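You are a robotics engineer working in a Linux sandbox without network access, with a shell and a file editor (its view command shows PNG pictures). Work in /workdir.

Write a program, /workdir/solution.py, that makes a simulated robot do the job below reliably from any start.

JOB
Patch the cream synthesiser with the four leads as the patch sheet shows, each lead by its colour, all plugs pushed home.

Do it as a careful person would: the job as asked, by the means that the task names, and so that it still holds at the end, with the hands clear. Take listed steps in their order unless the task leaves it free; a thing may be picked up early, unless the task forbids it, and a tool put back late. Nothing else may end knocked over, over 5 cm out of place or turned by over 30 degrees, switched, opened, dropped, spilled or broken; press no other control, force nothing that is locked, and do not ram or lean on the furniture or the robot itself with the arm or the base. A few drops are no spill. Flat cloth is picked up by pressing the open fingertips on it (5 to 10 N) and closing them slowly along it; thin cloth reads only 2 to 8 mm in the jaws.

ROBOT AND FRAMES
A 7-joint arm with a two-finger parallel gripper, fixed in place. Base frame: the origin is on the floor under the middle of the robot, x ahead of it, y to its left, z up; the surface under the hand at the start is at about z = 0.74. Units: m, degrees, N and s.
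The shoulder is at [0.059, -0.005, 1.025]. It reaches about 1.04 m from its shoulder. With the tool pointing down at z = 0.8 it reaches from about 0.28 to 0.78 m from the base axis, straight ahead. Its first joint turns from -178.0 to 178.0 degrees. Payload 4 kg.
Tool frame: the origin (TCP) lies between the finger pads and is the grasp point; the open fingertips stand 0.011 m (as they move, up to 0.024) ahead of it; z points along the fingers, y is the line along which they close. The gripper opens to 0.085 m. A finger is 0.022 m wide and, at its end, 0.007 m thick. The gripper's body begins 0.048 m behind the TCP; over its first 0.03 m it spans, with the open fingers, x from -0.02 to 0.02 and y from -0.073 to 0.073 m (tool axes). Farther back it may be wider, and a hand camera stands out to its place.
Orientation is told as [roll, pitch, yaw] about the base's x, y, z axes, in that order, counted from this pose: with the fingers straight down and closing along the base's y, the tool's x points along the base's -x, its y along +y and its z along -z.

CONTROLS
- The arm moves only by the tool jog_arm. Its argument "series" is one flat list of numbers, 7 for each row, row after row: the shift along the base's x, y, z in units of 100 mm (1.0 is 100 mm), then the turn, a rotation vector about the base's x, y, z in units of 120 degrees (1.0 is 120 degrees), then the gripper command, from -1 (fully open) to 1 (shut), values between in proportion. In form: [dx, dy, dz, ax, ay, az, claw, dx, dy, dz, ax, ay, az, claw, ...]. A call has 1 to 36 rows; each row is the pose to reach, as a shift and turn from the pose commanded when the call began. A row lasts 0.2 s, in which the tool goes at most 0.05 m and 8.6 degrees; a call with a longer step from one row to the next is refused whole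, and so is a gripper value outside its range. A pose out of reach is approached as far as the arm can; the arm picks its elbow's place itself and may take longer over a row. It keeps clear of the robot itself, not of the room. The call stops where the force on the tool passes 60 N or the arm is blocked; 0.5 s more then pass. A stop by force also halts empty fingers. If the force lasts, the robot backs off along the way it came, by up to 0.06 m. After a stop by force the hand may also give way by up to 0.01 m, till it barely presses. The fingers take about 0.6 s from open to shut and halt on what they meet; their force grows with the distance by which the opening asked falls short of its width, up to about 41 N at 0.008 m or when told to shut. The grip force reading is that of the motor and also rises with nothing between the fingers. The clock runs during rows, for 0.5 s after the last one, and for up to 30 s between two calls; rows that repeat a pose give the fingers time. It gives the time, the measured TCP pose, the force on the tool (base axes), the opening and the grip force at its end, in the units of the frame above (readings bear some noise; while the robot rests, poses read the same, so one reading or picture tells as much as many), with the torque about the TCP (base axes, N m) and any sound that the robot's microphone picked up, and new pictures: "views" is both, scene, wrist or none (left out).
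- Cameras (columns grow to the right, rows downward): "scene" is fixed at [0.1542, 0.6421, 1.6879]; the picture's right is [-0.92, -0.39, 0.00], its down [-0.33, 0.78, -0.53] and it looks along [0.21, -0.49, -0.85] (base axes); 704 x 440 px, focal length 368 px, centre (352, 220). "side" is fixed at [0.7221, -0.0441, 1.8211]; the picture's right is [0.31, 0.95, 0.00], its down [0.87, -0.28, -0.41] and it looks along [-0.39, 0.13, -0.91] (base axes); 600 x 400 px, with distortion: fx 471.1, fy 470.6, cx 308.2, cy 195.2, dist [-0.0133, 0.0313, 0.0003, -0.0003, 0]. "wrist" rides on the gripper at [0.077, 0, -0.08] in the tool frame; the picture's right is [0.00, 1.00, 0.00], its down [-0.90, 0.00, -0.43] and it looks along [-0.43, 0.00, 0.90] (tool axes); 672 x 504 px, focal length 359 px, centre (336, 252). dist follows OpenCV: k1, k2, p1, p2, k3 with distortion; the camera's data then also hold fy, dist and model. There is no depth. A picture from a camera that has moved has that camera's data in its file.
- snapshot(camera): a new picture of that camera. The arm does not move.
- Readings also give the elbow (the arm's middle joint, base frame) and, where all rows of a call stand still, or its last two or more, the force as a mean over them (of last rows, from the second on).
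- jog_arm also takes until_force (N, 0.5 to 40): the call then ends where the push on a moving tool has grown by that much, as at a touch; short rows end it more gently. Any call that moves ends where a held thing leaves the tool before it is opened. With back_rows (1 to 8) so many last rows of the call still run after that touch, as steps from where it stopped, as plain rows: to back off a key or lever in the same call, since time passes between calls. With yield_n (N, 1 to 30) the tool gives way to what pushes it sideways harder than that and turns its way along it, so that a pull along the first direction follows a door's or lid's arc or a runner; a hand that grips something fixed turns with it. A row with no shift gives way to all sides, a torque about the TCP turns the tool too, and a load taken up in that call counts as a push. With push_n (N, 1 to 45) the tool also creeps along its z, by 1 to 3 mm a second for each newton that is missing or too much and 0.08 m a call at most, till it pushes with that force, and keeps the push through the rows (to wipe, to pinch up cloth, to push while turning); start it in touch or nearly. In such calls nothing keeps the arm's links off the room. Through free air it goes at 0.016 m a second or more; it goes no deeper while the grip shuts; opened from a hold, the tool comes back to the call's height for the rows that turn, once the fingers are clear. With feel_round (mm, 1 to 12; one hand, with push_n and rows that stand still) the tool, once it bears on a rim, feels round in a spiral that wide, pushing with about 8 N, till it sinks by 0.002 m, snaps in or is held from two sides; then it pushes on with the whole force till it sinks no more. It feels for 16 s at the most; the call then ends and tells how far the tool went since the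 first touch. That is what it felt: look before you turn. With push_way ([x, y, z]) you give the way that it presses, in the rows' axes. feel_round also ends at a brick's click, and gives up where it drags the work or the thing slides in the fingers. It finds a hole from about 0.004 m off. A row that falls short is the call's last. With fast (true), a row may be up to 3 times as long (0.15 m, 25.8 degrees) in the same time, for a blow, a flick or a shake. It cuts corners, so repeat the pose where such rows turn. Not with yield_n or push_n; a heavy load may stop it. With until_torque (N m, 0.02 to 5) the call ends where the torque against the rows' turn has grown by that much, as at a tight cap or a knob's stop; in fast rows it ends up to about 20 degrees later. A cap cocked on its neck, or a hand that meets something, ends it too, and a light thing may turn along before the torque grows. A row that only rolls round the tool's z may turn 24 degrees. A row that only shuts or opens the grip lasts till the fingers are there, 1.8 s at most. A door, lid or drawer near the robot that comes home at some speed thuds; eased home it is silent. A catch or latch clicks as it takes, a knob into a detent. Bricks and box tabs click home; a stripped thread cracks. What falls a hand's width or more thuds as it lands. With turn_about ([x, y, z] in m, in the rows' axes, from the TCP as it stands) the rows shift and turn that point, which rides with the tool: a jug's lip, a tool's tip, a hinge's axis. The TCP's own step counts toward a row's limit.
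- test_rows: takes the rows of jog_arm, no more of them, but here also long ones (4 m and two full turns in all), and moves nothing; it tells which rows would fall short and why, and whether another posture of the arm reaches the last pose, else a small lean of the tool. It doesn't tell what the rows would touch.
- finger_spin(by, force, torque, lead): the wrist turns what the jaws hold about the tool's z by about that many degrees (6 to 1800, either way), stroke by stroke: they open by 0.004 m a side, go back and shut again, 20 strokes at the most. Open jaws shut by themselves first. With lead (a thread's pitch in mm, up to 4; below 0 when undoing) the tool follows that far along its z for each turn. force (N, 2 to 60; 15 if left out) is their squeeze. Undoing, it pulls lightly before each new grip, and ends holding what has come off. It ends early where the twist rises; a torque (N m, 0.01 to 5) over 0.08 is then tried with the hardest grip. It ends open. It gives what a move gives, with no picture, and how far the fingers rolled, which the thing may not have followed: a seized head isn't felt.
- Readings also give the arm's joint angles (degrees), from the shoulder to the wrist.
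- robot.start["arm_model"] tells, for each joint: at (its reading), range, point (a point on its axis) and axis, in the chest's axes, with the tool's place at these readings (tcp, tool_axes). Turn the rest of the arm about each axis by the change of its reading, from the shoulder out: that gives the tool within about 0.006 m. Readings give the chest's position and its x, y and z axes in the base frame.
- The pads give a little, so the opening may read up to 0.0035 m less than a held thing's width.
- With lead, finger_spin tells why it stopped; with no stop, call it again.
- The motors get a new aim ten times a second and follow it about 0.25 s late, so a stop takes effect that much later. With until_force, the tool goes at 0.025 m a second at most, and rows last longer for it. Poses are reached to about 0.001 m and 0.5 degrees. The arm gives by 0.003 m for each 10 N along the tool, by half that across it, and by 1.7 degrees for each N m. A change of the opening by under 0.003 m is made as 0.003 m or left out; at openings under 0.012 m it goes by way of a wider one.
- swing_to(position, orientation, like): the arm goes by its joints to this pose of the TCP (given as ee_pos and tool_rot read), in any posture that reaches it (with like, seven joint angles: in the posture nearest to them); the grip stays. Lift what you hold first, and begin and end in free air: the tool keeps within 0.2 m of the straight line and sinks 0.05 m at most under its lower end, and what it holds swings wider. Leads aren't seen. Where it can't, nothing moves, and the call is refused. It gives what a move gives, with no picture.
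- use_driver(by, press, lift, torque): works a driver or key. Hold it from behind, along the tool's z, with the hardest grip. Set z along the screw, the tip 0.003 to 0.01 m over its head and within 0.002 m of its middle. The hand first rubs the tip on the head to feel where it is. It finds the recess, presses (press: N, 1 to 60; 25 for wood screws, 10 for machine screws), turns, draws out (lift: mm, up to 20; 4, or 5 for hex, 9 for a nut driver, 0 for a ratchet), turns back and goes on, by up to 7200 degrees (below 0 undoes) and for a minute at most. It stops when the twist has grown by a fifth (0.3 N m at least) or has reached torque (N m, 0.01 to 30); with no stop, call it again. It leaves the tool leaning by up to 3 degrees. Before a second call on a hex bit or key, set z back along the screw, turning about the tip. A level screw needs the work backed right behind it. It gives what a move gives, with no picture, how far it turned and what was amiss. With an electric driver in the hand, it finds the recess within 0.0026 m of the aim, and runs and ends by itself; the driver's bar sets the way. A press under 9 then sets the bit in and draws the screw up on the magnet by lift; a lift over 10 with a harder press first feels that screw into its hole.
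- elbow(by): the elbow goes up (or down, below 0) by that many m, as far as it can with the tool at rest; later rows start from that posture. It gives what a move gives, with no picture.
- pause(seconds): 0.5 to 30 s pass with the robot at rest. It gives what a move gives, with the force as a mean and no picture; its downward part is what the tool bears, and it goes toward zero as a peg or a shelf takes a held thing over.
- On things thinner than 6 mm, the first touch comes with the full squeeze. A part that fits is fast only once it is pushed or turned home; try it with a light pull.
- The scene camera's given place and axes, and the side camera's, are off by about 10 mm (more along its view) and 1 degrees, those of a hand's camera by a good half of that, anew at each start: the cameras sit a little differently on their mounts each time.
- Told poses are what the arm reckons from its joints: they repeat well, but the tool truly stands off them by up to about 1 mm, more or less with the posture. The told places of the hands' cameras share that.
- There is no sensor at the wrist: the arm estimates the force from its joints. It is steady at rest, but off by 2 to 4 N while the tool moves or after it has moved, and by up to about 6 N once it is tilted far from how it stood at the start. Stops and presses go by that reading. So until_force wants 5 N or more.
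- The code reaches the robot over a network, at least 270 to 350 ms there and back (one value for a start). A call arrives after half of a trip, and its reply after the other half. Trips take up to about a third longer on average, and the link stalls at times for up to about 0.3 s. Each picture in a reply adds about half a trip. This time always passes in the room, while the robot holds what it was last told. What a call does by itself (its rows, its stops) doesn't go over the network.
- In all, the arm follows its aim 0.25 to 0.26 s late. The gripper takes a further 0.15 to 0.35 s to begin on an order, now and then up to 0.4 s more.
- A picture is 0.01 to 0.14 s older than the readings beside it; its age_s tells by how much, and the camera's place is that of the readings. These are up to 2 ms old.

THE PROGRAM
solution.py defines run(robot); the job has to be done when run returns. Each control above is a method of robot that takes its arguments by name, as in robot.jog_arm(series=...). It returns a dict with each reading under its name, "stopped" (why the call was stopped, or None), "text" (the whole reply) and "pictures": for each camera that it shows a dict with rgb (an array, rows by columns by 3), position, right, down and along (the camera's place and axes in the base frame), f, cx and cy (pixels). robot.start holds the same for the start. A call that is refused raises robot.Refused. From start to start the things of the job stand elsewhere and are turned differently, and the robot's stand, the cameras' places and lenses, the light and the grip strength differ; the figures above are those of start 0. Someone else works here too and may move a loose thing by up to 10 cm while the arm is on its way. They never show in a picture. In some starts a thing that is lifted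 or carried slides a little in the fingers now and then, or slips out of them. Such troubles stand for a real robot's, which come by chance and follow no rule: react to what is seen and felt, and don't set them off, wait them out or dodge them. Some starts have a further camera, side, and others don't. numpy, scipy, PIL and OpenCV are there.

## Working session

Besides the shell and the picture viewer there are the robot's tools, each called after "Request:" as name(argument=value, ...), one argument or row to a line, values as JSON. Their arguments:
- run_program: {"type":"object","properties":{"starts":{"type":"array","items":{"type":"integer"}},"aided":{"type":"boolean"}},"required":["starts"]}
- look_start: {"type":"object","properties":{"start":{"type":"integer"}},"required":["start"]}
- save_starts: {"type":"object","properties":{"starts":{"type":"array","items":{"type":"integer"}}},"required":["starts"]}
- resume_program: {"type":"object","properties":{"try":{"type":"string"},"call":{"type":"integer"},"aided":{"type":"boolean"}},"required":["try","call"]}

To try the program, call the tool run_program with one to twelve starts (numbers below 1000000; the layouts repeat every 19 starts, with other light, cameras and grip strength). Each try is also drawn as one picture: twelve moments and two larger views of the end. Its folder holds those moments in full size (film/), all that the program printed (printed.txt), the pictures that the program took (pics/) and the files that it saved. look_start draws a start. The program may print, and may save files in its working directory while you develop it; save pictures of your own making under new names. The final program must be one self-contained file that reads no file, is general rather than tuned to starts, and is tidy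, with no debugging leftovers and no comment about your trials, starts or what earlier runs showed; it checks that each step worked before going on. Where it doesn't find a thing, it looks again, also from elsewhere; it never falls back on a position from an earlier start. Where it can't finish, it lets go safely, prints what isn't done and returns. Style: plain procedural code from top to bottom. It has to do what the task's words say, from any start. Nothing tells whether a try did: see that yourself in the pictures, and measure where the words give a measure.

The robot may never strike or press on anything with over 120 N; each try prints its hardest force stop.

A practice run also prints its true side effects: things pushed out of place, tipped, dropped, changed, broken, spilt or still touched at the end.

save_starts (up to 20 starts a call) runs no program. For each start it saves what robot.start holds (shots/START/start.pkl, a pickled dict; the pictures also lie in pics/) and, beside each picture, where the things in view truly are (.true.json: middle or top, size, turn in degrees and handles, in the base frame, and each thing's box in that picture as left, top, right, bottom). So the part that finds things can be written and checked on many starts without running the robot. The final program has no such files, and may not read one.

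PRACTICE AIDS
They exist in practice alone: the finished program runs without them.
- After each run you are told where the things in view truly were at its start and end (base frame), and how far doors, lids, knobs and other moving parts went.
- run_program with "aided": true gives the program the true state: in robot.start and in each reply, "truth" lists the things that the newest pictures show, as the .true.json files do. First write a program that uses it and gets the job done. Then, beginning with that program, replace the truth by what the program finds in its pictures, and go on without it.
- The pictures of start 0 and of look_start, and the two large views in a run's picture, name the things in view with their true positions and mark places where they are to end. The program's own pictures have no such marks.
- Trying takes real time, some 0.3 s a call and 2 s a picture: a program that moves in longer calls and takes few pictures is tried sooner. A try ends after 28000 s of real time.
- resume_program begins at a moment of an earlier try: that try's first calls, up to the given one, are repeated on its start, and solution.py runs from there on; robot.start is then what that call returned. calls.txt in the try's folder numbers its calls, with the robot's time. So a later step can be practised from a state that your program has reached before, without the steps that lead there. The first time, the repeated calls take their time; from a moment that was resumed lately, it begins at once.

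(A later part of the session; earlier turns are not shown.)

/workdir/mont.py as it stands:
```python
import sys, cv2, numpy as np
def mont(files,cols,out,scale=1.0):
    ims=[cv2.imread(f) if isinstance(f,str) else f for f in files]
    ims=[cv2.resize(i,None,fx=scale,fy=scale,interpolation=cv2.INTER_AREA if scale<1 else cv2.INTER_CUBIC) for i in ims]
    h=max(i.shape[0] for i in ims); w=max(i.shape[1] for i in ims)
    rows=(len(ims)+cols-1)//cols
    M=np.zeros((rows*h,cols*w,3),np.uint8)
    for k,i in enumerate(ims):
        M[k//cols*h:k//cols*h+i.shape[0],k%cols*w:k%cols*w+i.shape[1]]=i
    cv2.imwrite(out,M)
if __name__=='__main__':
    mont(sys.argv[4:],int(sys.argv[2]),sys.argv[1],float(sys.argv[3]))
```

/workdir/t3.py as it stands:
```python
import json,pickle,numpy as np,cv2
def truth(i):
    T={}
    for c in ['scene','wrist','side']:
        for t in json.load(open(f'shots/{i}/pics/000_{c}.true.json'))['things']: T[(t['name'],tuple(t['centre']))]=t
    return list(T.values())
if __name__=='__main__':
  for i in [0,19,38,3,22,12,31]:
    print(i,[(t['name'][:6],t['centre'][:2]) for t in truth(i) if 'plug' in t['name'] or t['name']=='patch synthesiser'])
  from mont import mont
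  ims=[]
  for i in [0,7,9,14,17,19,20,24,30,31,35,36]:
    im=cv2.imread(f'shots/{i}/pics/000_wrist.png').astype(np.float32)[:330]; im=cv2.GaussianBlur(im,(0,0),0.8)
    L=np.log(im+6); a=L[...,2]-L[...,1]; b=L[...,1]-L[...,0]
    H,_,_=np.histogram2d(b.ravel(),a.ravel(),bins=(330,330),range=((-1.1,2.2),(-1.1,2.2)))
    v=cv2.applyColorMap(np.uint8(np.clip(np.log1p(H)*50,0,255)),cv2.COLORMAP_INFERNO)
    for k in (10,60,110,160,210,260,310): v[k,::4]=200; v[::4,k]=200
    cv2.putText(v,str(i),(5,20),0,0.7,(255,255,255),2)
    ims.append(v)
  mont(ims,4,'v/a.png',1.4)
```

```bash
cd /workdir && cat src/j_plan.py
```

```text
# ---------------------------------------------------------------- planning grips

def grip(tilt_deg, flip=False, roll_deg=0, way=MIDDLE, depth=0.0055, opening=OPENING):
    """A grip in the plug's frame, so far from its tip: the fingers lean toward the tip and reach past the axis."""
    tilt, roll = np.radians([tilt_deg, roll_deg])
    R = turn([roll, 0, 0]) @ turn([0, -tilt, 0]) @ np.diag([-1.0, 1.0, -1.0] if flip else [1.0, -1.0, -1.0])
    p = turn([roll, 0, 0]) @ [-way, 0, 0.011 * abs(np.sin(tilt)) - depth] - 0.024 * R[:, 2]
    cost = (OPENING - opening) * 100 + abs(roll_deg) / 300 + np.interp(depth, [0.0025, 0.0055, 0.009], [1.0, 0.1, 0.0])
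    return SimpleNamespace(p=p, R=R, back=turn([roll, 0, 0]) @ UP, opening=opening, cost=cost,
                           kind=(tilt_deg, flip, roll_deg, way), on_cable=False)


def grips_of(tilts, flips, rolls, ways, cost):
    grips = [grip(tilt, flip, roll, way, depth, opening) for tilt in tilts for flip in flips for roll in rolls
             for way in ways for depth in (0.009, 0.0055, 0.0025) for opening in (OPENING, 0.02)]
    for g in grips:
        g.cost += cost(g.kind[0], g.kind[3])
    return grips


# A plug can be stood upright only if the fingers lean far. To lay it somewhere else any grip will do,
# but only from one on its barrel with the camera toward its tip can the hand lean over without letting go.
PLUGGING_GRIPS = grips_of((40, 46, 50, 55, 60, 66), [False],
                          (0, 10, -10, 25, -25, 45, -45, 70, -70, 100, -100, 140, -140, 180),
                          [MIDDLE], lambda tilt, way: abs(tilt - 57) / 20)
LEANING_GRIPS = grips_of(range(-45, 46, 15), [False], (0, 10, -10, 25, -25, 45, -45, 70, -70), (MIDDLE, 0.037),
                         lambda tilt, way: abs(tilt - 20) / 120 + (MIDDLE - way) * 50)
MOVING_GRIPS = grips_of(range(-45, 61, 15), (False, True), (0, 10, -10, 30, -30, 60, -60), (MIDDLE, 0.036, 0.017),
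                        lambda tilt, way: abs(tilt) / 90 + (MIDDLE - way) * 50)


def cable_grips(plug, length):
    """Grips from above on the cable behind a plug; level is the same grip once the plug lies on the table."""
    course, trusted = follow_cable(plug.pics + W.views, plug, length)
    frame, flat, grips = plug_frame(plug.axis), plug_frame(unit(plug.axis * [1, 1, 0] + 1e-6)), []
    for k in 2 + np.flatnonzero(trusted[2:-1]):
        along = plug_frame(unit((course[k - 1] - course[k + 1]) * [1, 1, 0] + 1e-6))
        p = np.r_[course[k, :2], max(course[k, 2] - 0.01, support(course[k]) + 0.002) + 0.024]
        for flip in (False, True):
            R = along @ grip(0, flip).R
            level = SimpleNamespace(p=flat.T @ (p - plug.tip) * [1, 1, 0] + 0.02 * UP, R=flat.T @ R)
            grips.append(SimpleNamespace(p=frame.T @ (p - plug.tip), R=frame.T @ R, back=frame.T @ UP, opening=OPENING,
                                         cost=0.05 * abs(k - 5), kind=(k, flip), on_cable=True, level=level))
    return grips


def grip_poses(grips, tip, axis):
    frame = plug_frame(axis)
    return np.array([g.p for g in grips]) @ frame.T + tip, frame @ np.array([g.R for g in grips])


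def cable_cost(p, R, opening, cables):
    """For rows of tool poses: a cost for cables under the fingertips or between them."""
    points = np.concatenate([finger_points(gap) for gap in (opening, 0.019)])
    placed = points[points[:, 2] > 0.01] @ R.transpose(0, 2, 1) + p[:, None]
    low = ramp(W.room.fixed[cell(placed)] - placed[..., 2], -0.011, -0.007)
    return 3.0 * (low * (cables[cell(placed)] > 0)).max(1)


def retry_cost(p, R):
    """For rows of tool poses: a cost for being near grips that were tried in vain."""
    return sum(2.0 * (np.linalg.norm(p - at, axis=1) < 0.02) * ((R * axes).sum((1, 2)) > 2.9) for at, axes in W.tried)


def cables_beside(plug, on_cable):
    """The map of all leads without the part that is to be gripped."""
    own = np.full(MAP.shape[:2], on_cable, np.float32)
    raise_bar(own, plug.tip - 0.03 * plug.axis, plug.tip - 0.075 * plug.axis, 0.014, 1)
    return np.max([W.cables[c] * (own == 0 if c == plug.colour else 1) for c in COLOURS], 0)


def rate_grips(grips, plug):
    """The grips that the hand and the arm can take on a plug, as (cost, grip, posture over it)."""
    if not grips:
        return []
    p, R = grip_poses(grips, plug.tip, plug.axis)
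    cost, cables = np.array([g.cost for g in grips]) + retry_cost(p, R), cables_beside(plug, grips[0].on_cable)
    for opening in {g.opening for g in grips}:
        rows = np.flatnonzero([g.opening == opening for g in grips])
        cost[rows] += np.where(hand_room(p[rows], R[rows], opening) > FLOOR_GAP, 0, np.inf)
        rows = rows[np.isfinite(cost[rows])]
        cost[rows] += cable_cost(p[rows], R[rows], opening, cables)
        cost[rows] += np.where(hand_room(p[rows], R[rows], opening + 0.004) > 0, 0, 0.7)
    best_of_kind = {grips[k].kind: k for k in np.argsort(-cost) if np.isfinite(cost[k])}
    free = np.array(sorted(best_of_kind.values(), key=lambda k: cost[k])[:70], int)
    row, q = postures(p[free], R[free])
    row = free[row]
    over, reached = inverse(p[row] + HOVER * UP, R[row], q, rounds=8, ease=False)
    good = reached & (arm_room(q) > 0) & (abs(over - q).max(1) < 0.6)
    cost = cost[row] + (strain(q) + strain(over)) / 2 + effort(over, W.q) / 5 + 8 * sinking(W.room.wires, p[row], R[row])
    return sorted([(cost[k], grips[row[k]], over[k]) for k in np.flatnonzero(good)], key=lambda option: option[0])


def hold_of(g, colour):
    """A gripped plug in the tool's frame."""
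    return plug_at(colour, -g.R.T @ g.p - MIDDLE * g.R[0], g.R[0])


def upright(hold, azimuth):
    """The tool's axes when the held plug points down and the wrist leans toward the azimuth."""
    lean = unit(hold.axis * hold.axis[2] - UP)
    return (np.c_[-UP, heading(azimuth), np.cross(-UP, heading(azimuth))]
            @ np.c_[hold.axis, lean, np.cross(hold.axis, lean)].T)


def home_poses(hold, socket, azimuths):
    R = np.array([upright(hold, azimuth) for azimuth in azimuths])
    return socket_point(socket) - PIN * UP - R @ hold.tip, R


def rate_pluggings(hold, socket, start):
    """The ways to push a held plug into a socket, as (cost, posture over the socket).

    Where the hold leaves the hand no room to go all the way, the plug is gripped anew once its pin has entered.
    """
    azimuths = np.radians(np.r_[0:360:15])
    first, first_R = home_poses(hold, socket, azimuths)
    p, R = home_poses(hold_of(grip(55), hold.colour), socket, azimuths)
    direct = hand_room(first, first_R, OPENING + 0.004) > 0
    p[direct], R[direct] = first[direct], first_R[direct]
    palm = height_over(W.room.palm, PALM, p, R)
    free = np.flatnonzero((hand_room(p, R, OPENING + 0.004) > 0)
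                          & (hand_room(first + (PIN - ENTRY + 0.002) * UP, first_R, OPENING) > 0))
    row, q = postures(p[free], R[free])
    row = free[row]
    over, reached = inverse(first[row] + (PIN + AIM_HEIGHT) * UP, first_R[row], q, rounds=10, ease=False)
    away, left = inverse(p[row] - 0.04 * R[row, :, 2] + 0.03 * UP, R[row], q, rounds=8, ease=False)
    good = reached & left & (arm_room(q) > 0.005) & (np.maximum(abs(over - q), abs(away - q)).max(1) < 0.7)
    cost = 1.5 * ~direct + 30 * np.maximum(0, 0.02 - palm) + 12 * sinking(W.room.wires, p, R, PALM)
    for anchor in anchors(hold.colour):
        cost += 0.6 * ramp(-R[:, :, 2] @ unit((anchor - socket_point(socket)) * [1, 1, 0] + 1e-6), 0.1, 0.55)
    cost += sum(3 * ramp(R[:, :, 2] @ lean, 0.6, 0.9) for at, lean in W.trapped if at == socket)
    cost = cost[row] + strain(q) + strain(over) + effort(over, start)
    return sorted([(cost[k], over[k]) for k in np.flatnonzero(good)], key=lambda option: option[0])


def nearest_socket(plug):
    return min(free_sockets(plug.colour), key=lambda socket: np.linalg.norm(socket_point(socket) - plug.middle))


def plan_plugging(plug):
    """Ways to take a loose plug straight to its socket."""
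    socket = nearest_socket(plug)
    return [SimpleNamespace(cost=cost + more / 2, plug=plug, grip=g, q=q, there=None, socket=socket)
            for cost, g, q in rate_grips(PLUGGING_GRIPS, plug)[:8]
            for more, _ in rate_pluggings(hold_of(g, plug.colour), socket, q)[:1]]


def resting_places(plug, least_way):
    """Poses on the bare table or the panel in which the hand could lean over a plug, as (cost, tip, axis).

    With a least way the plug is to be left there: it has to go that far, and it would spring back from a turn.
    """
    floor = MAP + support(MAP)[..., None] * UP
    on_panel = (off_synth(MAP) < 0) & (least_way == 0)
    taken = (W.room.fingers > floor[..., 2] + 0.002) | (((W.bare == 0) | (off_synth(MAP) < 0.004)) & ~on_panel)
    taken = taken.astype(np.uint8)
    others = np.max([W.cables[colour] for colour in COLOURS if colour != plug.colour], 0)
    shut = widen(taken, 0.03) | widen(others, 0.024)
    middles = floor[::10, ::10][shut[::10, ::10] == 0] + BARREL_RADIUS * UP
    middles, axes = np.repeat(middles, 24, 0), np.tile([heading(a) for a in np.radians(np.r_[0:360:15])], (len(middles), 1))
    tips, way = middles + MIDDLE * axes, np.linalg.norm(middles - plug.middle, axis=1)
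    cost = 4 * way + 25 * np.maximum(0, least_way - way)
    cost += (1.2 if least_way else 0.6) * np.arccos(np.clip(axes @ plug.axis, -1, 1))
    cost += 0.3 * widen(W.cables[plug.colour], 0.02)[cell(middles)] + 3 * widen(taken, 0.012)[cell(tips)]
    cost += 0.3 * widen(taken, 0.05)[cell(middles)] + 0.5 * on_panel[cell(middles)]
    cost += 30 * np.maximum(0, 0.08 - slack(plug.colour, tips - PLUG_LENGTH * axes))
    g = grip(55)
    frames = np.stack([axes, np.cross(UP, axes), np.tile(UP, (len(axes), 1))], 2)
    p, R = tips + frames @ g.p, frames @ g.R
    reach, cost = np.linalg.norm(p - 0.31 * R[:, :, 2] - W.arm.points[1], axis=1), cost + retry_cost(p, R)
    order = np.array([k for k in np.argsort(cost) if 0.33 < reach[k] < 0.68][:2500], int)
    order = order[hand_room(p[order] + 0.002 * UP, R[order], 0.04) > 0][:400]
    cost[order] += 0.8 * (hand_room(p[order] + 0.002 * UP - 0.02 * axes[order], R[order], OPENING) < 0)  # it may slide back
    order = order[np.argsort(cost[order])][:150]
    row, q = postures(p[order], R[order])
    row, best = order[row], {}
    total = cost[row] + strain(q) / 2 + 9 * (arm_room(q) < 0.01) + 8 * sinking(W.room.wires, p[row], R[row])
    for k in np.argsort(total):
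        best.setdefault(row[k], (total[k], tips[row[k]], axes[row[k]]))
    return list(best.values())[:40]


def poses_at(g, places):
    return [np.concatenate(k) for k in zip(*(grip_poses([g], tip, axis) for _, tip, axis in places))]


def plan_moving(plug, grips, lean):
    """Ways to lay a plug in a better place and, if asked, to lean the hand over there and take it to its socket."""
    options, plans, socket, more = rate_grips(grips, plug), [], None, 0.0
    places = resting_places(plug, 0 if lean else 0.07 + 0.02 * W.moves[plug.colour]) if options else []
    if places and lean:
        socket = nearest_socket(plug)
        more = min([cost for cost, _ in rate_pluggings(hold_of(grip(55), plug.colour), socket, options[0][2])] + [np.inf])
    for cost, g, q in options[:8] if places and more < np.inf else []:
        p, R = poses_at(g.level if g.on_cable else grip(*g.kind[:2], 0, g.kind[3]), places)
        row, there = postures(p + HOVER * UP, R)
        down, reached = inverse(p[row], R[row], there, rounds=8, ease=False)
        good = reached & (hand_room(p[row], R[row], OPENING) > 0) & (arm_room(down) > 0)
        total = cost + more / 2 + np.array([places[k][0] for k in row]) + strain(there) / 2 + effort(there, q) / 2
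        if lean:
            p, R = poses_at(grip(55), places)
            leant, reached = inverse(p[row], R[row], down, rounds=20, ease=False)
            good &= reached & (leant[:, 5] * down[:, 5] > 0.06) & (arm_room(leant) > 0)
            total += strain(leant) / 2 + np.maximum(0, abs(leant - down).max(1) - 1.0)
        plans += [SimpleNamespace(cost=total[k], plug=plug, grip=g, q=q, there=there[k], socket=socket, hoist=False)
                  for k in np.flatnonzero(good)]
    return plans


def plan_hoisting(plug, unseen=0.0):
    """Ways to grip a plug's cable wherever it is free, to hoist the plug by it, and to lower it on the open table.

    The plug may stand in for one that lies an unseen length of cable farther on.
    """
    plans, room = [], np.minimum(MAP_STEP * ndimage.distance_transform_edt(W.bare), np.minimum(off_synth(MAP), 0.08))
    for cost, g, q in rate_grips(cable_grips(plug, 0.3), plug)[:12]:
        (p,), (R,) = grip_poses([g], plug.tip, plug.axis)
        low = level_grid(np.r_[p[:2], W.table + 0.04], 0.14 + unseen, 0.14 + unseen, 0.02).reshape(-1, 3)
        low = low[(hand_room(low, np.tile(R, (len(low), 1, 1)), OPENING) > 0) & (off_synth(low) > 0.04)]
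        tops = (low[:, None] + np.c_[np.r_[0.08:0.23:0.02]] * UP).reshape(-1, 3)
        tops = tops[slack(plug.colour, tops - 0.02 * UP) > g.kind[0] * CABLE_STEP + unseen - 0.01]
        landing = tops + 0.6 * (plug.middle + unseen * plug.axis - p)
        total = cost + 10 * (0.43 + W.table - tops[:, 2] - room[cell(tops)] - room[cell(landing)])
        total += 3 * np.linalg.norm((tops - p)[:, :2], axis=1)
        best = np.argsort(total)[:20]
        there, reached = inverse(tops[best], R, np.tile(q, (len(best), 1)), ease=False)
        plans += [SimpleNamespace(cost=total[best[k]], plug=plug, grip=g, q=q, there=there[k], socket=None, hoist=True)
                  for k in np.flatnonzero(reached)]
    return plans


def plan_fishing(colour):
    """The best way to hoist a half-patched lead whose plug is out of sight, as over the table's edge; or None."""
    pics, seated = [], plug_at(colour, anchors(colour)[0] - (PLUG_LENGTH - MIDDLE) * UP, -UP)
    for _ in range(2):
        course, trusted = follow_cable(pics + W.views, seated, CABLE_LENGTH)
        last = np.flatnonzero(trusted & ((W.bare[cell(course)] > 0) | (off_synth(course) < 0.02))).max(initial=0)
        if last < 10:
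            return None
        pics = pics or close_views(course[last])
    axis = unit(course[last] - course[last - 2])
    stand_in = plug_at(colour, course[last] + (PLUG_LENGTH - MIDDLE) * axis, axis)
    stand_in.pics = pics
    update_room(W.loose, colour)
    trace('fishing', last, course[last], axis)
    return min(plan_hoisting(stand_in, CABLE_LENGTH - last * CABLE_STEP), key=lambda plan: plan.cost, default=None)


def plan_next(plugs):
    """The best next step for a lead, or None. A plug close by the synthesiser goes first, lest it be pushed closer."""
    best = None
    for surcharge, planner in ((0.0, plan_plugging),
                               (0.5, lambda plug: plan_moving(plug, LEANING_GRIPS, True)),
                               (3.5, lambda plug: plan_moving(plug, MOVING_GRIPS, False)),
                               (4.5, lambda plug: plan_moving(plug, cable_grips(plug, 0.13), False)),
                               (5.5, plan_hoisting)):
        for plug in plugs if best is None or best.cost > surcharge + 1.5 else []:
            update_room([other for other in W.loose if other is not plug], plug.colour)
            for plan in planner(plug):
                plan.cost += surcharge + sum(ramp(-abs(off_synth(other.middle)), -0.09, -0.04)
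                                             for other in plugs if other is not plug)
                best = plan if best is None or plan.cost < best.cost else best
    return best
```

```bash
cd /workdir && cat src/i_survey.py; cat mkres.py c1.py; cat src/z_debug.py
```

```text
# ---------------------------------------------------------------- looking round

def map_table(pic):
    """From a picture of the whole table: where it is bare, and where coloured heaps lie on it."""
    rgb = sample(blur(pic["rgb"], 1) * unhidden(pic)[..., None], project(pic, MAP + W.table * UP))
    u, v = synth_uv(MAP)
    round_synth = (abs(u) < 0.24) & (abs(v) < 0.16)
    off_wood, light = np.linalg.norm(chroma(rgb) - W.wood, axis=-1), rgb[..., 0]
    wood = (off_wood < 0.18) & (light > 0.62 * np.median(light[round_synth & (off_wood < 0.1)]))
    wood = widen(1 - widen(1 - wood.astype(np.uint8), 0.004), 0.004)
    W.bare = 1 - widen(1 - widen(wood, 0.016), 0.016)
    heap = (off_wood > 0.25) & (np.linalg.norm(chroma(rgb), axis=-1) > 0.5) & (W.bare == 0) & ~round_synth
    W.clutter = 0.09 * widen(1 - widen(1 - heap.astype(np.uint8), 0.016), 0.024)


def map_cables(pics):
    """Note where leads lie on the table or the panel, as far as all the pictures show it."""
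    points = MAP + (support(MAP) + 0.002)[..., None] * UP
    pixels = [project(pic, points) for pic in pics]
    shown = np.min([sample(unhidden(pic), at) for pic, at in zip(pics, pixels)], 0) > 0.5
    for colour in COLOURS:
        marks = [(sample(colour_map(pic, colour), at) > 0.6).astype(np.uint8) for pic, at in zip(pics, pixels)]
        agreed = np.max(marks, 0) & np.min([widen(mark, 0.002) for mark in marks], 0)
        W.cables[colour][shown] = agreed[shown]


def overview(place=(0.54, 0.13)):
    return look_at(np.r_[place, W.table], 0.63, [slanted(np.pi, 6)], np.radians([0, -20, 20]))


def close_views(place, distance=0.25):
    """Two pictures of a place from different sides."""
    directions = [slanted(azimuth, 20) for azimuth in np.radians(np.r_[0:360:45])] + [-UP]
    first = look_at(place, distance, directions)
    if first is None:
        return []
    sight = unit(place - np.array(first["position"]))
    second = look_at(place, distance, [d for d in directions + [slanted(a, 35) for a in np.r_[0:6.2:0.785]]
                                       if d @ sight < np.cos(np.radians(26))])
    return [first] if second is None else [first, second]


def map_courses(pics):
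    """Note where the leads that stand in the panel run, in the synthesiser's frame, and where their loose ends are."""
    for colour in set(W.seated.values()):
        traces = [trace_cable(pics, colour, anchor, UP, CABLE_LENGTH) for anchor in anchors(colour)]
        points = np.concatenate([course[sure.min(0) > 0.15] for course, sure in traces])
        W.courses[colour] = (*synth_uv(points), points[:, 2] - W.synth[2])
        if len(traces) == 1 and len(pics) == 3 and traces[0][1].min(0)[-10:].mean() > 0.4:
            W.last_seen[colour] = traces[0][0][-1]


def look_over():
    """Look at the whole panel from three sides, to see where it stands and how high the leads reach."""
    update_room()
    target, tops, pics = synth_point(0, 0.01, 0.04), W.synth[3] + np.radians([90, 70, 110, -90, -70, -110]), []
    bearing = np.arctan2(target[1], target[0])
    for side in (-1, 0, 1) if W.p[1] < W.synth[1] else (1, 0, -1):
        for azimuth, distance in ((85, 0.48), (110, 0.45), (110, 0.38)):
            azimuths = bearing + np.radians((side * azimuth or 180) + np.array([-10, 10]))
            slants = (22, 27) if side else (26, 33)
            pic = look_at(target, distance, [slanted(a, slant) for a in azimuths for slant in slants], tops)
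            if pic is not None:
                pics.append(pic)
                break
    if pics:
        follow_synth(pics)
    if len(pics) >= 2:
        map_courses(pics)
    W.views = pics
    update_room()
    trace('wires', len(pics), {c: round(float(v[2].max(initial=0)), 3) for c, v in W.courses.items()})


def likely_places(colour):
    """Places to look for a lead's plugs: where they were last, then what wider looks suggest, then all over."""
    if colour in W.last_seen:
        yield W.last_seen[colour]
    for centre in ((0.54, 0.13), (0.5, -0.1), (0.5, 0.4)):
        pic = overview(centre)
        for pixel in [] if pic is None else thick_spots(pic, colour)[:3]:
            place = on_level(pic, pixel, W.table + BARREL_RADIUS)
            if support(on_level(pic, pixel, W.synth[2])) > W.table:
                place = on_level(pic, pixel, W.synth[2] + BARREL_RADIUS)
            if W.room.fixed[cell(place)] < W.synth[2] + 0.05 and np.linalg.norm(place[:2]) < 0.9:
                yield place
    for u, v in ((0.27, 0), (0, -0.15), (-0.27, 0), (0, 0.12), (0.45, 0), (-0.45, 0)):
        yield synth_point(u, v, -0.04)


def survey(colour):
    """Find the loose plugs of a lead and what lies round them. Gives the plugs of that lead."""
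    for place in likely_places(colour):
        for _ in range(2):
            update_room()
            pics = close_views(place)
            if pics and follow_synth(pics):
                update_room()
            plugs = find_plugs(pics, colour) if pics else []
            if not plugs:
                break
            place = np.mean([p.middle for p in plugs if np.linalg.norm(p.middle - plugs[0].middle) < 0.1], 0)
            if all(sample(unhidden(pic), project(pic, plugs[0].tip - np.c_[[0.02, 0.08]] * plugs[0].axis)[None]).min()
                   for pic in pics):
                break
        if plugs:
            W.last_seen[colour] = place
            W.loose = plugs + [p for other in COLOURS if other != colour and free_sockets(other)
                               for p in find_plugs(pics, other)]
            map_cables(pics)
            return plugs
    return []


def feel_panel():
    """Touch the panel between its sockets with the shut fingers, which gives its height and the table's."""
    set_fingers(0.0)
    R = np.array([turn(yaw * UP) @ TOOL_DOWN for yaw in np.radians(np.r_[0:360:30])])
    q = postures(np.tile(synth_point(0, -0.02, 0.024 + 0.04), (len(R), 1)), R)[1]
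    if len(q) and travel(q[np.argmin(strain(q) + effort(q, W.q))]):
        felt = touch_down(0.025, step=0.005) or touch_down(0.03)
        if felt and abs(W.p[2] - 0.024 - W.synth[2]) < 0.012:
            W.synth[2] = W.p[2] - 0.024
            W.table = W.synth[2] - SYNTH_HEIGHT
        jog(0.1 * UP)
    set_fingers(OPENING)


def locate_synth():
    """Find the synthesiser from high above. Gives the picture, or None."""
    for centre in ((0.54, 0.13), (0.5, -0.05), (0.5, 0.3), (0.62, 0.13)):
        pic = overview(centre)
        fit, pose = (0, None) if pic is None else search_synth(pic)
        if fit > 0.4:
            W.synth = pose
            return pic
    return None


def measure_synth():
    """Look at the holes from all round, to measure the synthesiser's place and the camera's mount."""
    pics, W.mount = [], np.zeros(6)
    rounds = ([(0, 20, 0.26), (70, 40, 0.2), (140, 15, 0.24), (0, 42, 0.18), (-70, 40, 0.2), (-140, 15, 0.24)],
              [(35, 25, 0.22), (105, 25, 0.28), (-35, 25, 0.22), (-105, 25, 0.28)])
    for views in rounds:
        for azimuth, slant, distance in views:
            side = W.synth[3] + np.radians(90 + azimuth)
            pic = look_at(synth_point(0, -0.02), distance, [slanted(side, slant)], side + np.radians([0, -15, 15]))
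            pics += [] if pic is None else [pic]
        if pics and calibrate(pics):
            W.print = panel_print(pics, 0)
            return True
    return False


def inspect():
    """Look at the standing plugs from low down. Forgets those that are gone, and gives those that stand proud."""
    pics = []
    for slants, distance in (((45, 52), 0.33), ((35, 40), 0.3)):
        for u, side in ((0.04, -30), (0, -90), (-0.04, -150), (-0.04, 170), (0.04, 10)) if len(pics) < 3 else ():
            directions = [slanted(W.synth[3] + np.radians(side + k), slant) for k in (-15, 0, 15) for slant in slants]
            pic = look_at(synth_point(u, -0.02, 0.02), distance, directions)
            pics += [] if pic is None else [pic]
    if not pics:
        return list(W.unsnapped)
    follow_synth(pics)
    trace('inspect', len(pics), [(s, *np.round(standing_height(pics, s), 4)) for s in W.seated])
    proud = []
    for socket, colour in list(W.seated.items()):
        height, fit = standing_height(pics, socket)
        del W.seated[socket]
        if fit < 0.48 and sum(socket in find_holes(pic, 0.002, 0.003) for pic in pics) >= min(2, len(pics)):
            continue
        W.seated[socket] = colour
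        ring = ring_height(pics, socket)
        trace('ring', socket, ring)
        if (fit > 0.48 and height > 0.0035 or socket in W.unsnapped and (fit < 0.48 or height > 0.0015)
                or ring is not None and ring > (0.0014 if socket in W.pushed_again else 0.0007)):
            proud.append(socket)
    return proud


def find_patch():
    """Look at the sheet till it has been read."""
    target = synth_point(0, 0.28, 0.07)
    for aside, distance in ((0, 0.48), (0, 0.45), (0.15, 0.5), (-0.15, 0.5), (0, 0.38)):
        front = W.synth[3] - np.pi / 2
        pic = look_at(target + aside * heading(W.synth[3]), distance, [slanted(front, slant) for slant in (26, 32)],
                      front + np.radians([180, 160, 200]))
        if pic is not None:
            pose = search_sheet(pic)
            patch = read_sheet(pic, pose)
            if patch:
                W.sheet, W.patch = pose, patch
                return True
            if np.linalg.norm(pose[:3] - target) < 0.25:
                target = pose[:3]
    return False
# python3 mkres.py code.py TRY:CALL ...  -> solution.py that restores W and runs code.py's go()
import sys,glob,gzip,pickle,base64,re,os
states={}
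for a in sys.argv[2:]:
    d,n=a.split(':'); n=int(n); d='runs/'+d
    f=max((f for f in glob.glob(d+'/W*.pkl.gz') if int(re.findall(r'W(\d+)',f)[0])<=n),key=lambda f:int(re.findall(r'W(\d+)',f)[0]))
    S=pickle.load(gzip.open(f)); log=pickle.load(open(d+'/log.pkl','rb'))
    S.update([e for e in log if e['n']<=n][-1]['W'])
    t=[float(l.split()[1]) for l in open(d+'/calls.txt') if l.split()[0]==str(n)][0]
    states[t]=base64.b64encode(gzip.compress(pickle.dumps(S))).decode()
os.system('sh build.sh')
open('solution.py','a').write('\nSTATES=%r\n'%states+open(sys.argv[1]).read()+'''
def _run(robot):
    import gzip,base64
    S=pickle.loads(gzip.decompress(base64.b64decode(STATES[min(STATES,key=lambda t:abs(t-robot.start['time_s']))])))
    W.tried=[]; W.snapped=False; W.trapped=[]; W.lay=[]
    vars(W).update(S); W.robot=robot; note(robot.start); W.opening=0.0 if W.gap<0.018 else OPENING; update_room()
    go()
''')
def go():
    W.views=[]; W.tugged=False; W.pushed_again=set(); W.slid=False
    s=(1,1); target=socket_point(s); W.opening=0.0
    ok=draw_out(target); trace('drawn',ok,W.gap,held_tip()-target,pic=True)
    back=W.q
    if ok:
        come_anew(s)
        if seat(s): leave_standing(s)
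        else: give_up(back)
    else: let_go()
    look_over(); patch_lead('blue',False); trace('proud',inspect())
    overview()


# DEBUG
import pickle, traceback, os
np.set_printoptions(suppress=True, precision=4, linewidth=250)
LOG = []; SW = []
class Spy:
    def __init__(s, robot):
        s.r = robot; s.start = robot.start; s.Refused = robot.Refused; s.n = 0; s.t = 0; s.truth = None
    def __getattr__(s, name):
        def call(**k):
            try: r = getattr(s.r, name)(**k)
            except s.Refused as e:
                trace('REFUSED', name, e); raise
            s.n += 1; s.t = r.get('time_s', s.t)
            if r.get('truth') and r.get('pictures'): s.truth = r['truth']
            if name == 'snapshot': LOG.append(dict(n=s.n, tcp=W.p, tool=W.R, gap=W.gap, q=W.q, truth=r.get('truth'), W=state()))
            if name == 'swing_to': SW.append(np.linalg.norm(r['force']))
            if any('reach' in x for x in r): trace('SHORT', name, [x for x in r if 'reach' in x])
            if 'heard' in r['text'] or (r.get('stopped') and 'until_force' not in k): trace('TEXT', r.get('stopped'), r['text'].partition('heard')[2][:80])
            return r
        return call
def state():
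    import copy
    return copy.deepcopy({k: v for k, v in vars(W).items() if k in ('table', 'mount', 'synth', 'sheet', 'seated', 'wood', 'patch', 'last_seen', 'hold', 'unsnapped', 'courses', 'moves')})
def dump(name):
    pickle.dump({k: v for k, v in vars(W).items() if k not in ('robot', 'room')}, open(name, 'wb'))
def trace(tag, *a, pic=False):
    if pic: W.robot.snapshot(camera='wrist')
    with open('trace.txt', 'a') as f: print(W.robot.n, round(W.robot.t), tag, *[round(x, 4) if isinstance(x, float) else x for x in a], file=f)
    if tag == 'survey':
        import gzip
        d = {k: v for k, v in vars(W).items() if k not in ('robot', 'room', 'views')}
        d['loose'] = [SimpleNamespace(**{k: v for k, v in vars(p).items() if k != 'pics'}) for p in W.loose]
        pickle.dump(d, gzip.open('W%03d.pkl.gz' % W.robot.n, 'wb', 1))
_run = run
def run(robot):
    try: _run(Spy(robot))
    except Exception:
        trace('CRASH', traceback.format_exc()); print('CRASH')
    trace('swingforce', np.round(np.sort(SW)[-5:], 1))
    pickle.dump(LOG, open('log.pkl', 'wb'))
```

```bash
cd /workdir && awk '{printf "%s:%s:%s ", $1,$2,substr($4,1,2)}' runs/044_start142/calls.txt | fold -w 220 | sed -n 1,50p; ls runs/044_start142/pics | head -4; ls runs/044_start142/pics | tail -4
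```

```text
1:1.0:jo 2:8.8:sw 3:9.2:sn 4:12.8:sw 5:13.3:sn 6:15.6:jo 7:17.9:sw 8:20.8:jo 9:22.7:jo 10:25.6:jo 11:27.4:jo 12:29.2:jo 13:31.1:sw 14:31.4:sn 15:34.0:sw 16:34.3:sn 17:40.9:sw 18:41.3:sn 19:47.4:sw 20:49.3:jo 21:49.6:sn 2
2:51.9:jo 23:54.7:sw 24:55.1:sn 25:62.7:sw 26:63.1:sn 27:70.6:sw 28:71.0:sn 29:74.2:sw 30:76.6:sw 31:78.1:jo 32:78.5:sn 33:80.2:jo 34:83.4:sw 35:85.0:jo 36:85.5:sn 37:92.8:jo 38:94.4:jo 39:97.3:sw 40:100.0:sw 41:104.3:jo
 42:104.7:sn 43:107.9:jo 44:110.3:jo 45:112.1:jo 46:115.4:jo 47:115.8:sn 48:120.8:jo 49:124.4:sw 50:128.0:sw 51:128.4:sn 52:131.7:jo 53:132.2:sn 54:134.0:jo 55:136.7:jo 56:138.7:jo 57:140.2:jo 58:141.7:jo 59:143.1:jo 60:
144.6:jo 61:145.9:jo 62:148.0:jo 63:149.7:jo 64:157.6:jo 65:161.0:sw 66:161.4:sn 67:165.4:sw 68:165.7:sn 69:169.4:sw 70:169.8:sn 71:173.2:sw 72:175.7:sw 73:176.1:sn 74:179.0:sw 75:179.3:sn 76:186.6:sw 77:187.0:sn 78:190.
1:sw 79:190.5:sn 80:193.7:sw 81:195.1:sw 82:195.5:sn 83:198.8:sw 84:199.2:sn 85:204.1:jo 86:207.6:sw 87:210.2:jo 88:210.5:sn 89:213.8:jo 90:216.5:jo 91:218.4:jo 92:221.7:jo 93:222.1:sn 94:225.5:jo 95:227.7:sw 96:230.0:sw
 97:232.2:sw 98:234.5:sw 99:236.7:sw 100:237.1:sn 101:240.2:jo 102:240.6:sn 103:242.5:jo 104:245.5:jo 105:247.7:jo 106:249.2:jo 107:250.6:jo 108:252.2:jo 109:253.7:jo 110:255.0:jo 111:257.1:jo 112:258.9:jo 113:266.6:jo 1
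14:269.4:sw 115:269.8:sn 116:273.7:sw 117:274.0:sn 118:277.7:sw 119:278.1:sn 120:282.2:sw 121:284.9:sw 122:285.3:sn 123:288.2:sw 124:288.6:sn 125:295.4:jo 126:301.2:sw 127:305.6:jo 128:306.0:sn 129:309.2:jo 130:311.8:jo 
131:313.5:jo 132:316.7:jo 133:321.2:jo 134:322.4:sw 135:323.7:sw 136:325.1:sw 137:326.4:sw 138:328.6:jo 139:331.5:jo 140:333.9:jo 141:335.0:jo 142:336.5:jo 143:337.7:jo 144:339.7:jo 145:340.1:sn 146:342.0:jo 147:343.7:jo
 148:347.0:jo 149:347.4:sn 150:351.3:jo 151:353.0:sw 152:354.7:sw 153:356.6:sw 154:358.1:sw 155:359.8:sw 156:361.5:sw 157:363.3:sw 158:364.9:sw 159:366.6:sw 160:368.2:sw 161:368.6:sn 162:371.8:jo 163:372.2:sn 164:374.0:j
o 165:376.9:jo 166:379.1:jo 167:380.2:jo 168:381.9:jo 169:383.7:jo 170:385.2:jo 171:386.7:jo 172:388.2:jo 173:389.7:jo 174:391.1:jo 175:392.6:jo 176:393.9:jo 177:396.1:jo 178:397.6:jo 179:399.4:jo 180:401.1:jo 181:402.6:
jo 182:404.1:jo 183:405.5:jo 184:407.0:jo 185:408.5:jo 186:409.9:jo 187:411.4:jo 188:412.9:jo 189:414.6:jo 190:416.7:jo 191:418.4:jo 192:425.6:jo 193:428.4:sw 194:428.8:sn 195:432.8:sw 196:433.1:sn 197:437.6:sw 198:437.9
:sn 199:442.7:sw 200:443.1:sn 201:445.6:sw 202:446.0:sn 203:452.1:jo 204:460.3:sw 205:460.7:sn 206:463.9:jo 207:466.3:jo 208:468.4:jo 209:471.6:jo 210:474.4:sw 211:477.4:jo 212:480.1:jo 213:481.2:jo 214:482.9:jo 215:484.
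8:jo 216:487.1:jo 217:487.5:sn 218:490.2:jo 219:491.9:jo 220:495.2:jo 221:495.6:sn 222:498.8:jo 223:501.2:sw 224:503.4:sw 225:505.6:sw 226:506.1:sn 227:509.1:jo 228:509.5:sn 229:511.3:jo 230:514.0:jo 231:516.1:jo 232:517
.6:jo 233:519.0:jo 234:520.5:jo 235:522.0:jo 236:523.3:jo 237:525.4:jo 238:527.1:jo 239:534.8:jo 240:540.5:sw 241:541.0:sn 242:544.3:sw 243:544.7:sn 244:548.2:sw 245:551.1:sw 246:551.5:sn 247:556.2:sw 248:558.5:sw 249:55
9.0:sn 250:560.9:sw 251:562.7:sw 252:563.0:sn 253:567.0:jo 254:573.4:sw 255:577.7:jo 256:578.1:sn 257:581.2:jo 258:583.7:jo 259:585.4:jo 260:588.6:jo 261:592.8:jo 262:594.5:jo 263:596.0:sw 264:597.6:sw 265:599.2:sw 266:6
00.8:sw 267:602.5:sw 268:604.1:sw 269:605.5:sw 270:606.9:sw 271:608.4:sw 272:609.8:sw 273:611.2:sw 274:612.6:sw 275:614.0:sw 276:615.4:sw 277:617.2:jo 278:620.1:jo 279:622.1:jo 280:623.2:jo 281:624.9:jo 282:628.3:jo 283:
634.7:jo 284:642.5:sw 285:642.9:sn 286:646.2:sw 287:646.6:sn 288:650.2:sw 289:653.1:sw 290:653.5:sn 291:658.7:sw 292:660.8:sw 293:662.4:jo 294:662.8:sn 295:664.7:jo 296:666.4:sw 297:668.0:sw 298:668.4:sn 299:673.0:jo 300
:676.0:sw 301:679.0:sw 302:680.9:jo 303:681.2:sn 304:684.5:jo 305:687.2:jo 306:688.9:jo 307:692.2:jo 308:694.2:jo 309:695.5:sw 310:696.8:sw 311:699.7:jo 312:702.3:jo 313:703.4:jo 314:705.2:jo 315:706.3:jo 316:708.8:jo 31
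7:709.2:sn 318:715.3:jo 319:715.7:sn 320:717.2:jo 321:718.9:jo 322:722.2:jo 323:722.7:sn 324:726.5:jo 325:727.9:sw 326:729.3:sw 327:730.8:sw 328:732.2:sw 329:733.7:sw 330:735.0:sw 331:736.4:sw 332:737.7:sw 333:739.5:sw 3
34:741.1:sw 335:742.8:sw 336:744.5:sw 337:746.1:sw 338:747.8:sw 339:749.4:sw 340:751.1:sw 341:752.7:sw 342:753.1:sn 343:755.4:sw 344:756.9:sw 345:758.3:sw 346:759.7:sw 347:761.5:sw 348:763.0:sw 349:764.5:sw 350:765.8:sw 
351:767.4:sw 352:768.7:sw 353:770.2:sw 354:771.6:sw 355:774.0:jo 356:776.6:jo 357:777.7:jo 358:779.4:jo 359:782.6:jo 360:786.6:jo 361:793.2:sw 362:793.7:sn 363:797.0:sw 364:797.4:sn 365:800.9:sw 366:803.7:sw 367:804.1:sn
 368:809.0:sw 369:811.2:sw 370:811.6:sn 371:814.0:sw 372:814.4:sn 373:817.7:jo 374:820.7:sw 375:823.7:sw 376:826.7:sw 377:829.7:jo 378:830.1:sn 379:833.3:jo 380:836.0:jo 381:837.6:jo 382:840.9:jo 383:841.3:sn 384:844.8:j
o 385:846.1:sw 386:847.4:sw 387:848.8:sw 388:850.2:sw 389:851.5:sw 390:852.9:sw 391:854.3:sw 392:855.8:sw 393:857.5:sw 394:859.1:sw 395:860.6:sw 396:862.3:sw 397:863.9:sw 398:865.5:sw 399:867.1:sw 400:868.7:sw 401:870.4:
sw 402:870.8:sn 403:874.0:jo 404:874.3:sn 405:876.1:jo 406:879.0:jo 407:881.1:jo 408:882.6:jo 409:884.1:jo 410:885.5:jo 411:886.6:jo 412:888.8:jo 413:890.4:jo 414:898.4:jo 415:904.3:sw 416:904.7:sn 417:908.0:sw 418:908.5
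:sn 419:912.0:sw 420:915.0:sw 421:915.4:sn 422:920.8:sw 423:923.0:sw 424:923.4:sn 425:926.3:sw 426:926.7:sn 427:930.2:jo 428:937.5:sw 429:937.9:sn 430:941.2:jo 431:944.0:jo 432:945.6:jo 433:948.9:jo 434:949.3:sn 435:952.
7:sw 436:955.4:sw 437:958.1:sw 438:961.4:jo 439:961.8:sn 440:964.9:jo 441:965.4:sn 442:967.2:jo 443:969.9:jo 444:971.9:jo 445:973.4:jo 446:975.0:jo 447:976.5:jo 448:978.0:jo 449:979.2:jo 450:981.3:jo 451:983.0:jo 452:990
.7:jo 453:994.3:sw 454:994.8:sn 455:998.7:sw 456:999.1:sn 457:1002.7:sw 458:1003.1:sn 459:1008.7:sw 460:1010.9:sw 461:1011.4:sn 462:1014.0:sw 463:1014.4:sn 464:1019.1:jo 465:1022.8:sw 466:1026.5:jo 467:1026.9:sn 468:1030
.3:jo 469:1033.0:jo 470:1034.7:jo 471:1038.0:jo 472:1038.3:sn 473:1042.6:jo 474:1044.3:sw 475:1046.0:sw 476:1047.6:sw 477:1049.2:sw 478:1050.9:sw 479:1052.5:sw 480:1054.1:sw 481:1055.8:sw 482:1057.3:jo 483:1057.7:sn 484:
1061.0:jo 485:1061.5:sn 486:1063.3:jo 487:1066.5:jo 488:1068.8:jo 489:1070.3:jo 490:1071.7:jo 491:1073.2:jo 492:1074.7:jo 493:1076.0:jo 494:1078.1:jo 495:1079.8:jo 496:1087.4:jo 497:1090.1:sw 498:1090.6:sn 499:1093.9:sw 
500:1094.2:sn 501:1097.8:sw 502:1100.6:sw 503:1101.0:sn 504:1108.1:sw 505:1108.4:sn 506:1112.7:sw 507:1117.2:sw 508:1117.6:sn 509:1120.4:sw 510:1120.8:sn 511:1124.3:sw 512:1124.7:sn 513:1129.5:sw 514:1129.9:sn 515:1134.5
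:sw 516:1134.9:sn 517:1138.3:sw 518:1139.8:jo 519:1140.2:sn 520:1144.5:jo 521:1146.7:sw 522:1147.1:sn 523:1149.6:sw 524:1150.0:sn 525:1154.9:sw 526:1155.3:sn 527:1162.6:sw 528:1163.0:sn 529:1164.9:sw 530:1165.3:sn 531:11
70.4:sw 532:1170.8:sn 533:1173.6:jo 534:1176.3:sw 535:1178.2:jo 536:1183.3:jo 537:1184.6:jo 538:1185.7:jo 539:1187.4:jo 540:1189.1:jo 541:1190.6:jo 542:1192.1:jo 543:1193.5:jo 544:1195.0:jo 545:1196.5:jo 546:1198.0:jo 54
7:1199.5:jo 548:1200.9:jo 549:1202.5:jo 550:1204.2:jo 551:1206.3:jo 552:1208.0:jo 553:1215.5:jo 554:1218.9:sw 555:1219.2:sn 556:1222.6:sw 557:1223.0:sn 558:1226.5:sw 559:1229.5:sw 560:1230.0:sn 561:1237.1:sw 562:1237.5:s
n 563:1240.7:sw 564:1242.3:jo 565:1242.7:sn 566:1247.4:jo 567:1249.7:sw 568:1250.1:sn 569:1252.4:sw 570:1252.9:sn 571:1257.9:sw 572:1258.3:sn 573:1265.5:sw 574:1265.9:sn 575:1267.9:sw 576:1268.2:sn 577:1273.3:sw 578:1273
.7:sn 579:1278.2:sw 580:1278.5:sn 581:1281.9:sw 582:1283.4:jo 583:1283.8:sn 584:1288.3:jo 585:1290.7:sw 586:1291.1:sn 587:1293.5:sw 588:1293.8:sn 589:1298.8:sw 590:1299.2:sn 591:1306.6:sw 592:1307.0:sn 593:1308.9:sw 594:
1309.3:sn 595:1314.3:sw 596:1314.8:sn 597:1319.3:sw 598:1319.8:sn 599:1322.9:sw 600:1324.4:jo 601:1324.8:sn 602:1329.3:jo 603:1331.7:sw 604:1332.2:sn 605:1334.5:sw 606:1334.8:sn 607:1339.5:sw 608:1339.9:sn 609:1347.3:sw 
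610:1347.7:sn 611:1349.5:sw 612:1349.9:sn 613:1354.9:sw 614:1355.2:sn 615:1359.4:sw 616:1359.7:sn 617:1363.9:sw 618:1368.4:sw 619:1368.8:sn 620:1371.6:sw 621:1372.0:sn 622:1375.5:sw 623:1375.9:sn 624:1380.8:sw 625:1381.2
:sn 626:1385.9:sw 627:1386.3:sn 000_scene.json
000_scene.png
000_side.json
000_side.png
701_wrist.json
701_wrist.png
703_wrist.json
703_wrist.png
```

```bash
cd /workdir && cat dev.py; cat sp.py; ls runs/044_start142/pics | grep wrist.png | tr '\n' ' ' | sed 's/_wrist.png//g'; echo; grep -c snapshot runs/044_start142/calls.txt; cat runs/044_start142/pics/703_wrist.json
```

```text
import glob, json, pickle, time, sys, os
for _f in sorted(glob.glob('/workdir/src/[a-y]_*.py')): exec(compile(open(_f).read(),_f,'exec'))
from mont import mont
from t3 import truth
def load(f):
    c={k:(np.array(v) if isinstance(v,list) else v) for k,v in json.load(open(f[:-4]+'.json')).items()}
    c['rgb']=cv2.imread(f)[...,::-1].copy(); return c
def true_synth(i):
    T=truth(i%19)+truth(i%19+19); s=[t for t in T if t['name']=='patch synthesiser'][0]
    return np.r_[s['centre'][:2],0.798,np.radians(s['yaw'])]
np.set_printoptions(suppress=True,precision=4,linewidth=200)
W.table=0.74; W.mount=np.zeros(6)
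def logs(pat='runs/008_*'):
    return {int(d.split('start')[1]):pickle.load(open(d+'/log.pkl','rb')) for d in sorted(glob.glob(pat))}
def bgr(p): return p['rgb'][...,::-1].copy()
def setup(log):
    W.table=0.74; W.mount=np.zeros(6); W.seated={}
    W.synth=search_synth(log[0][1])[1]; pics=[e[1] for e in log if e[0]=='cal']
    return calibrate(pics),pics
def setup2(i,log):
    read_arm(pickle.load(open(f'shots/{i}/start.pkl','rb')))
    for e in log:
        p,R=forward(e[2][None])[:2]; e[1].update(tcp=p[0],tool=R[0],gap=0.085 if e[0] in('over','sheet','cal') else 0.024)
    setup(log); W.wood=wood_colour(log[0][1])
def draw(pic,plugs,im=None):
    im=bgr(pic) if im is None else im
    for p in plugs:
        a=project(pic,p.tip-np.array([0,0.03,0.062,0.074])[:,None]*p.axis)
        for k in a: cv2.circle(im,tuple(int(j) for j in np.rint(k*8)),14,(255,0,255) if p.flat else (0,255,255),-1,cv2.LINE_AA,3)
    return im
def runpics(d):
    log=pickle.load(open(d+'/log.pkl','rb')); fs=sorted(glob.glob(d+'/pics/*_wrist.png'),key=lambda f:int(os.path.basename(f).split('_')[0]))[-len(log):]
    return {e['n']:dict(e,file=f) for e,f in zip(log,fs)}
def getpic(e,restore=True):
    if restore: vars(W).update(e['W'])
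    return dict(load(e['file']),tcp=e['tcp'],tool=e['tool'],gap=e['gap'])
def showpics(d,ns,cols=3,scale=0.7,crop=None):
    P=runpics(d); ims=[]
    for n in ns:
        n=max(k for k in P if k<=n); im=cv2.imread(P[n]['file'])
        if crop: im=im[crop[0]:crop[1],crop[2]:crop[3]].copy()
        cv2.putText(im,str(n),(5,22),0,0.8,(255,0,255),2); ims.append(im)
    mont(ims,cols,'/workdir/v/a.png',scale)
VERB=False
def trace(*a,**k):
    if VERB: print(*a)
def tplug(e,near,colour=''):
    return min([t for t in e['truth'] if colour+' patch plug' in t['name']],key=lambda t:np.linalg.norm(np.array(t['centre'])-near))
def draw_strokes(pic,tip,axis,crop=(170,470,280,396),z=4):
    im=cv2.resize((255*(bgr(pic)[crop[0]:crop[1],crop[2]:crop[3]]/255.)**0.7).astype(np.uint8),None,fx=z,fy=z,interpolation=cv2.INTER_CUBIC)
    side=unit(np.cross(axis,camera_pose(pic)[0]-tip)); toward=np.cross(side,axis)
    way,r,a=STROKES[:3,:,None]
    for u in project(pic,tip-way*axis+r*(np.cos(a)*toward+np.sin(a)*side)):
        cv2.circle(im,tuple(int(k) for k in np.rint(((u-[crop[2],crop[0]]+0.5)*z-0.5)*8)),14,(0,255,255),-1,cv2.LINE_AA,3)
    return im
def loadW(d,n):
    import gzip
    W.tried=[]; W.trapped=[]; vars(W).update(pickle.load(gzip.open('/workdir/runs/%s/W%03d.pkl.gz'%(d,n))))
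def why(d,n,colour):
    loadW(d,n); print('==',d,n,colour,W.synth)
    for plug in [p for p in W.loose if p.colour==colour]:
        update_room([o for o in W.loose if o is not plug],colour)
        g=rate_grips(PLUGGING_GRIPS,plug); m=rate_grips(MOVING_GRIPS,plug); r=resting_places(plug)
        print(np.round(synth_uv(plug.middle),3),plug.axis.round(2),'plugging',[(round(float(c),2),x.kind[0],x.kind[2]) for c,x,_ in g[:3]],'moving',[(round(float(c),2),x.kind) for c,x,_ in m[:2]],'places',len(r))
    for s in free_sockets(colour):
        for t in (46,55):
            o=rate_pluggings(hold_of(grip(t),colour),s,W.q); print(' ',s,t,len(o),[(round(float(c),2),np.degrees(q).round().astype(int).tolist()) for c,q in o[:1]])
def loadW2(d,n):
    """state at a survey, with the pictures of that survey"""
    W.moves={c:0 for c in COLOURS}; W.courses={}; W.unsnapped=set(); loadW(d,n)
    P=runpics('/workdir/runs/'+d); ns=[k for k in sorted(P) if k<=n][-2:]; pics=[getpic(P[k],False) for k in ns]
    for p in W.loose: p.pics=pics
    if hasattr(W,'wires') and not W.courses: W.courses={c:(np.zeros(0),)*3 for c in COLOURS}
    return pics
def say(plan):
    if plan is None: return 'NONE'
    s='%.2f %s %s'%(plan.cost,plan.grip.kind,plan.socket)
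    if plan.there is not None:
        p,R=(k[0] for k in forward(plan.there[None])[:2]); h=hold_of(plan.grip,'')
        s+=' to %s by %.3f turn %d'%(np.round(synth_uv(p),2),np.linalg.norm((p+R@h.middle-plan.plug.middle)[:2]),np.degrees(np.arccos(np.clip(R@h.axis@plan.plug.axis,-1,1))))
    return s
class Fake:
    class Refused(Exception): pass
    def __init__(s): s.q=W.q.copy(); s.t=0; s.n=0
    def reply(s):
        p,R=forward(s.q[None])[:2]; s.n+=1
        return {'ee_pos':p[0],'tool_rot':rpy_of(R[0]),'joint angles':np.degrees(s.q),'force':[0,0,0],'finger_gap':W.opening,'text':'','stopped':None}
    def swing_to(s,position,orientation,like): s.t+=1+abs(np.radians(like)-s.q).max(); s.q=np.radians(like); return s.reply()
    def jog_arm(s,series,**k):
        p,R=forward(s.q[None])[:2]; s.t+=0.8+(np.linalg.norm(series[-7:-4])*4 if 'until_force' in k else len(series)/35)
        for r in np.reshape(series,(-1,7)): s.q=inverse(p+r[:3]/10,turn(np.radians(r[3:6]*120))@R,s.q[None],10,False)[0][0][:]
        return s.reply()
    def snapshot(s,camera):
        R=W.R; along=R@[-0.43,0,0.903]; right=R[:,1]
        return {'pictures':{'wrist':dict(rgb=np.zeros((504,672,3),np.uint8),position=W.p+R@CAMERA_IN_TOOL,right=right,down=np.cross(along,right),along=along,f=359,cx=336,cy=252)}}
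_l2=loadW2
def loadW2(d,n):
    pics=_l2(d,n); P=runpics('/workdir/runs/'+d)
    w=[l.split() for l in open('/workdir/runs/'+d+'/trace.txt') if ' wires ' in l and int(l.split()[0])<=n]
    W.views=[getpic(P[k],False) for k in [k for k in sorted(P) if k<=int(w[-1][0])][-int(w[-1][3]):]] if w else []
    return pics
exec(open('/workdir/dev.py').read())
ns=[int(k) for k in sys.argv[2].split(',')]
showpics(glob.glob('/workdir/runs/'+sys.argv[1])[0],ns,int(sys.argv[3]) if len(sys.argv)>3 else 3,float(sys.argv[4]) if len(sys.argv)>4 else 0.7)
000 004 006 018 021 024 028 032 035 038 043 048 056 063 068 071 087 089 092 095 098 100 103 106 108 113 119 127 129 144 147 149 152 155 160 179 183 196 198 232 234 236 238 240 244 257 261 267 269 283 285 288 291 294 299 330 332 335 340 344 349 364 366 370 390 411 413 416 420 422 428 433 453 455 468 470 473 476 478 481 486 492 494 507 509 511 515 517 521 526 538 540 553 555 558 560 564 566 568 570 572 575 578 580 582 588 590 592 616 618 621 623 627 630 632 634 640 642 644 646 649 652 654 656 663 665 667 669 672 675 677 679 685 687 689 691 694 696 699 701 703 
140
{"position": [0.4751, 0.1299, 1.3672], "right": [0.343, -0.9386, 0.036], "down": [-0.9369, -0.3391, 0.0845], "along": [-0.0671, -0.0627, -0.9958], "f": 359.4, "cx": 336.0, "cy": 252.0, "age_s": 0.023}
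```

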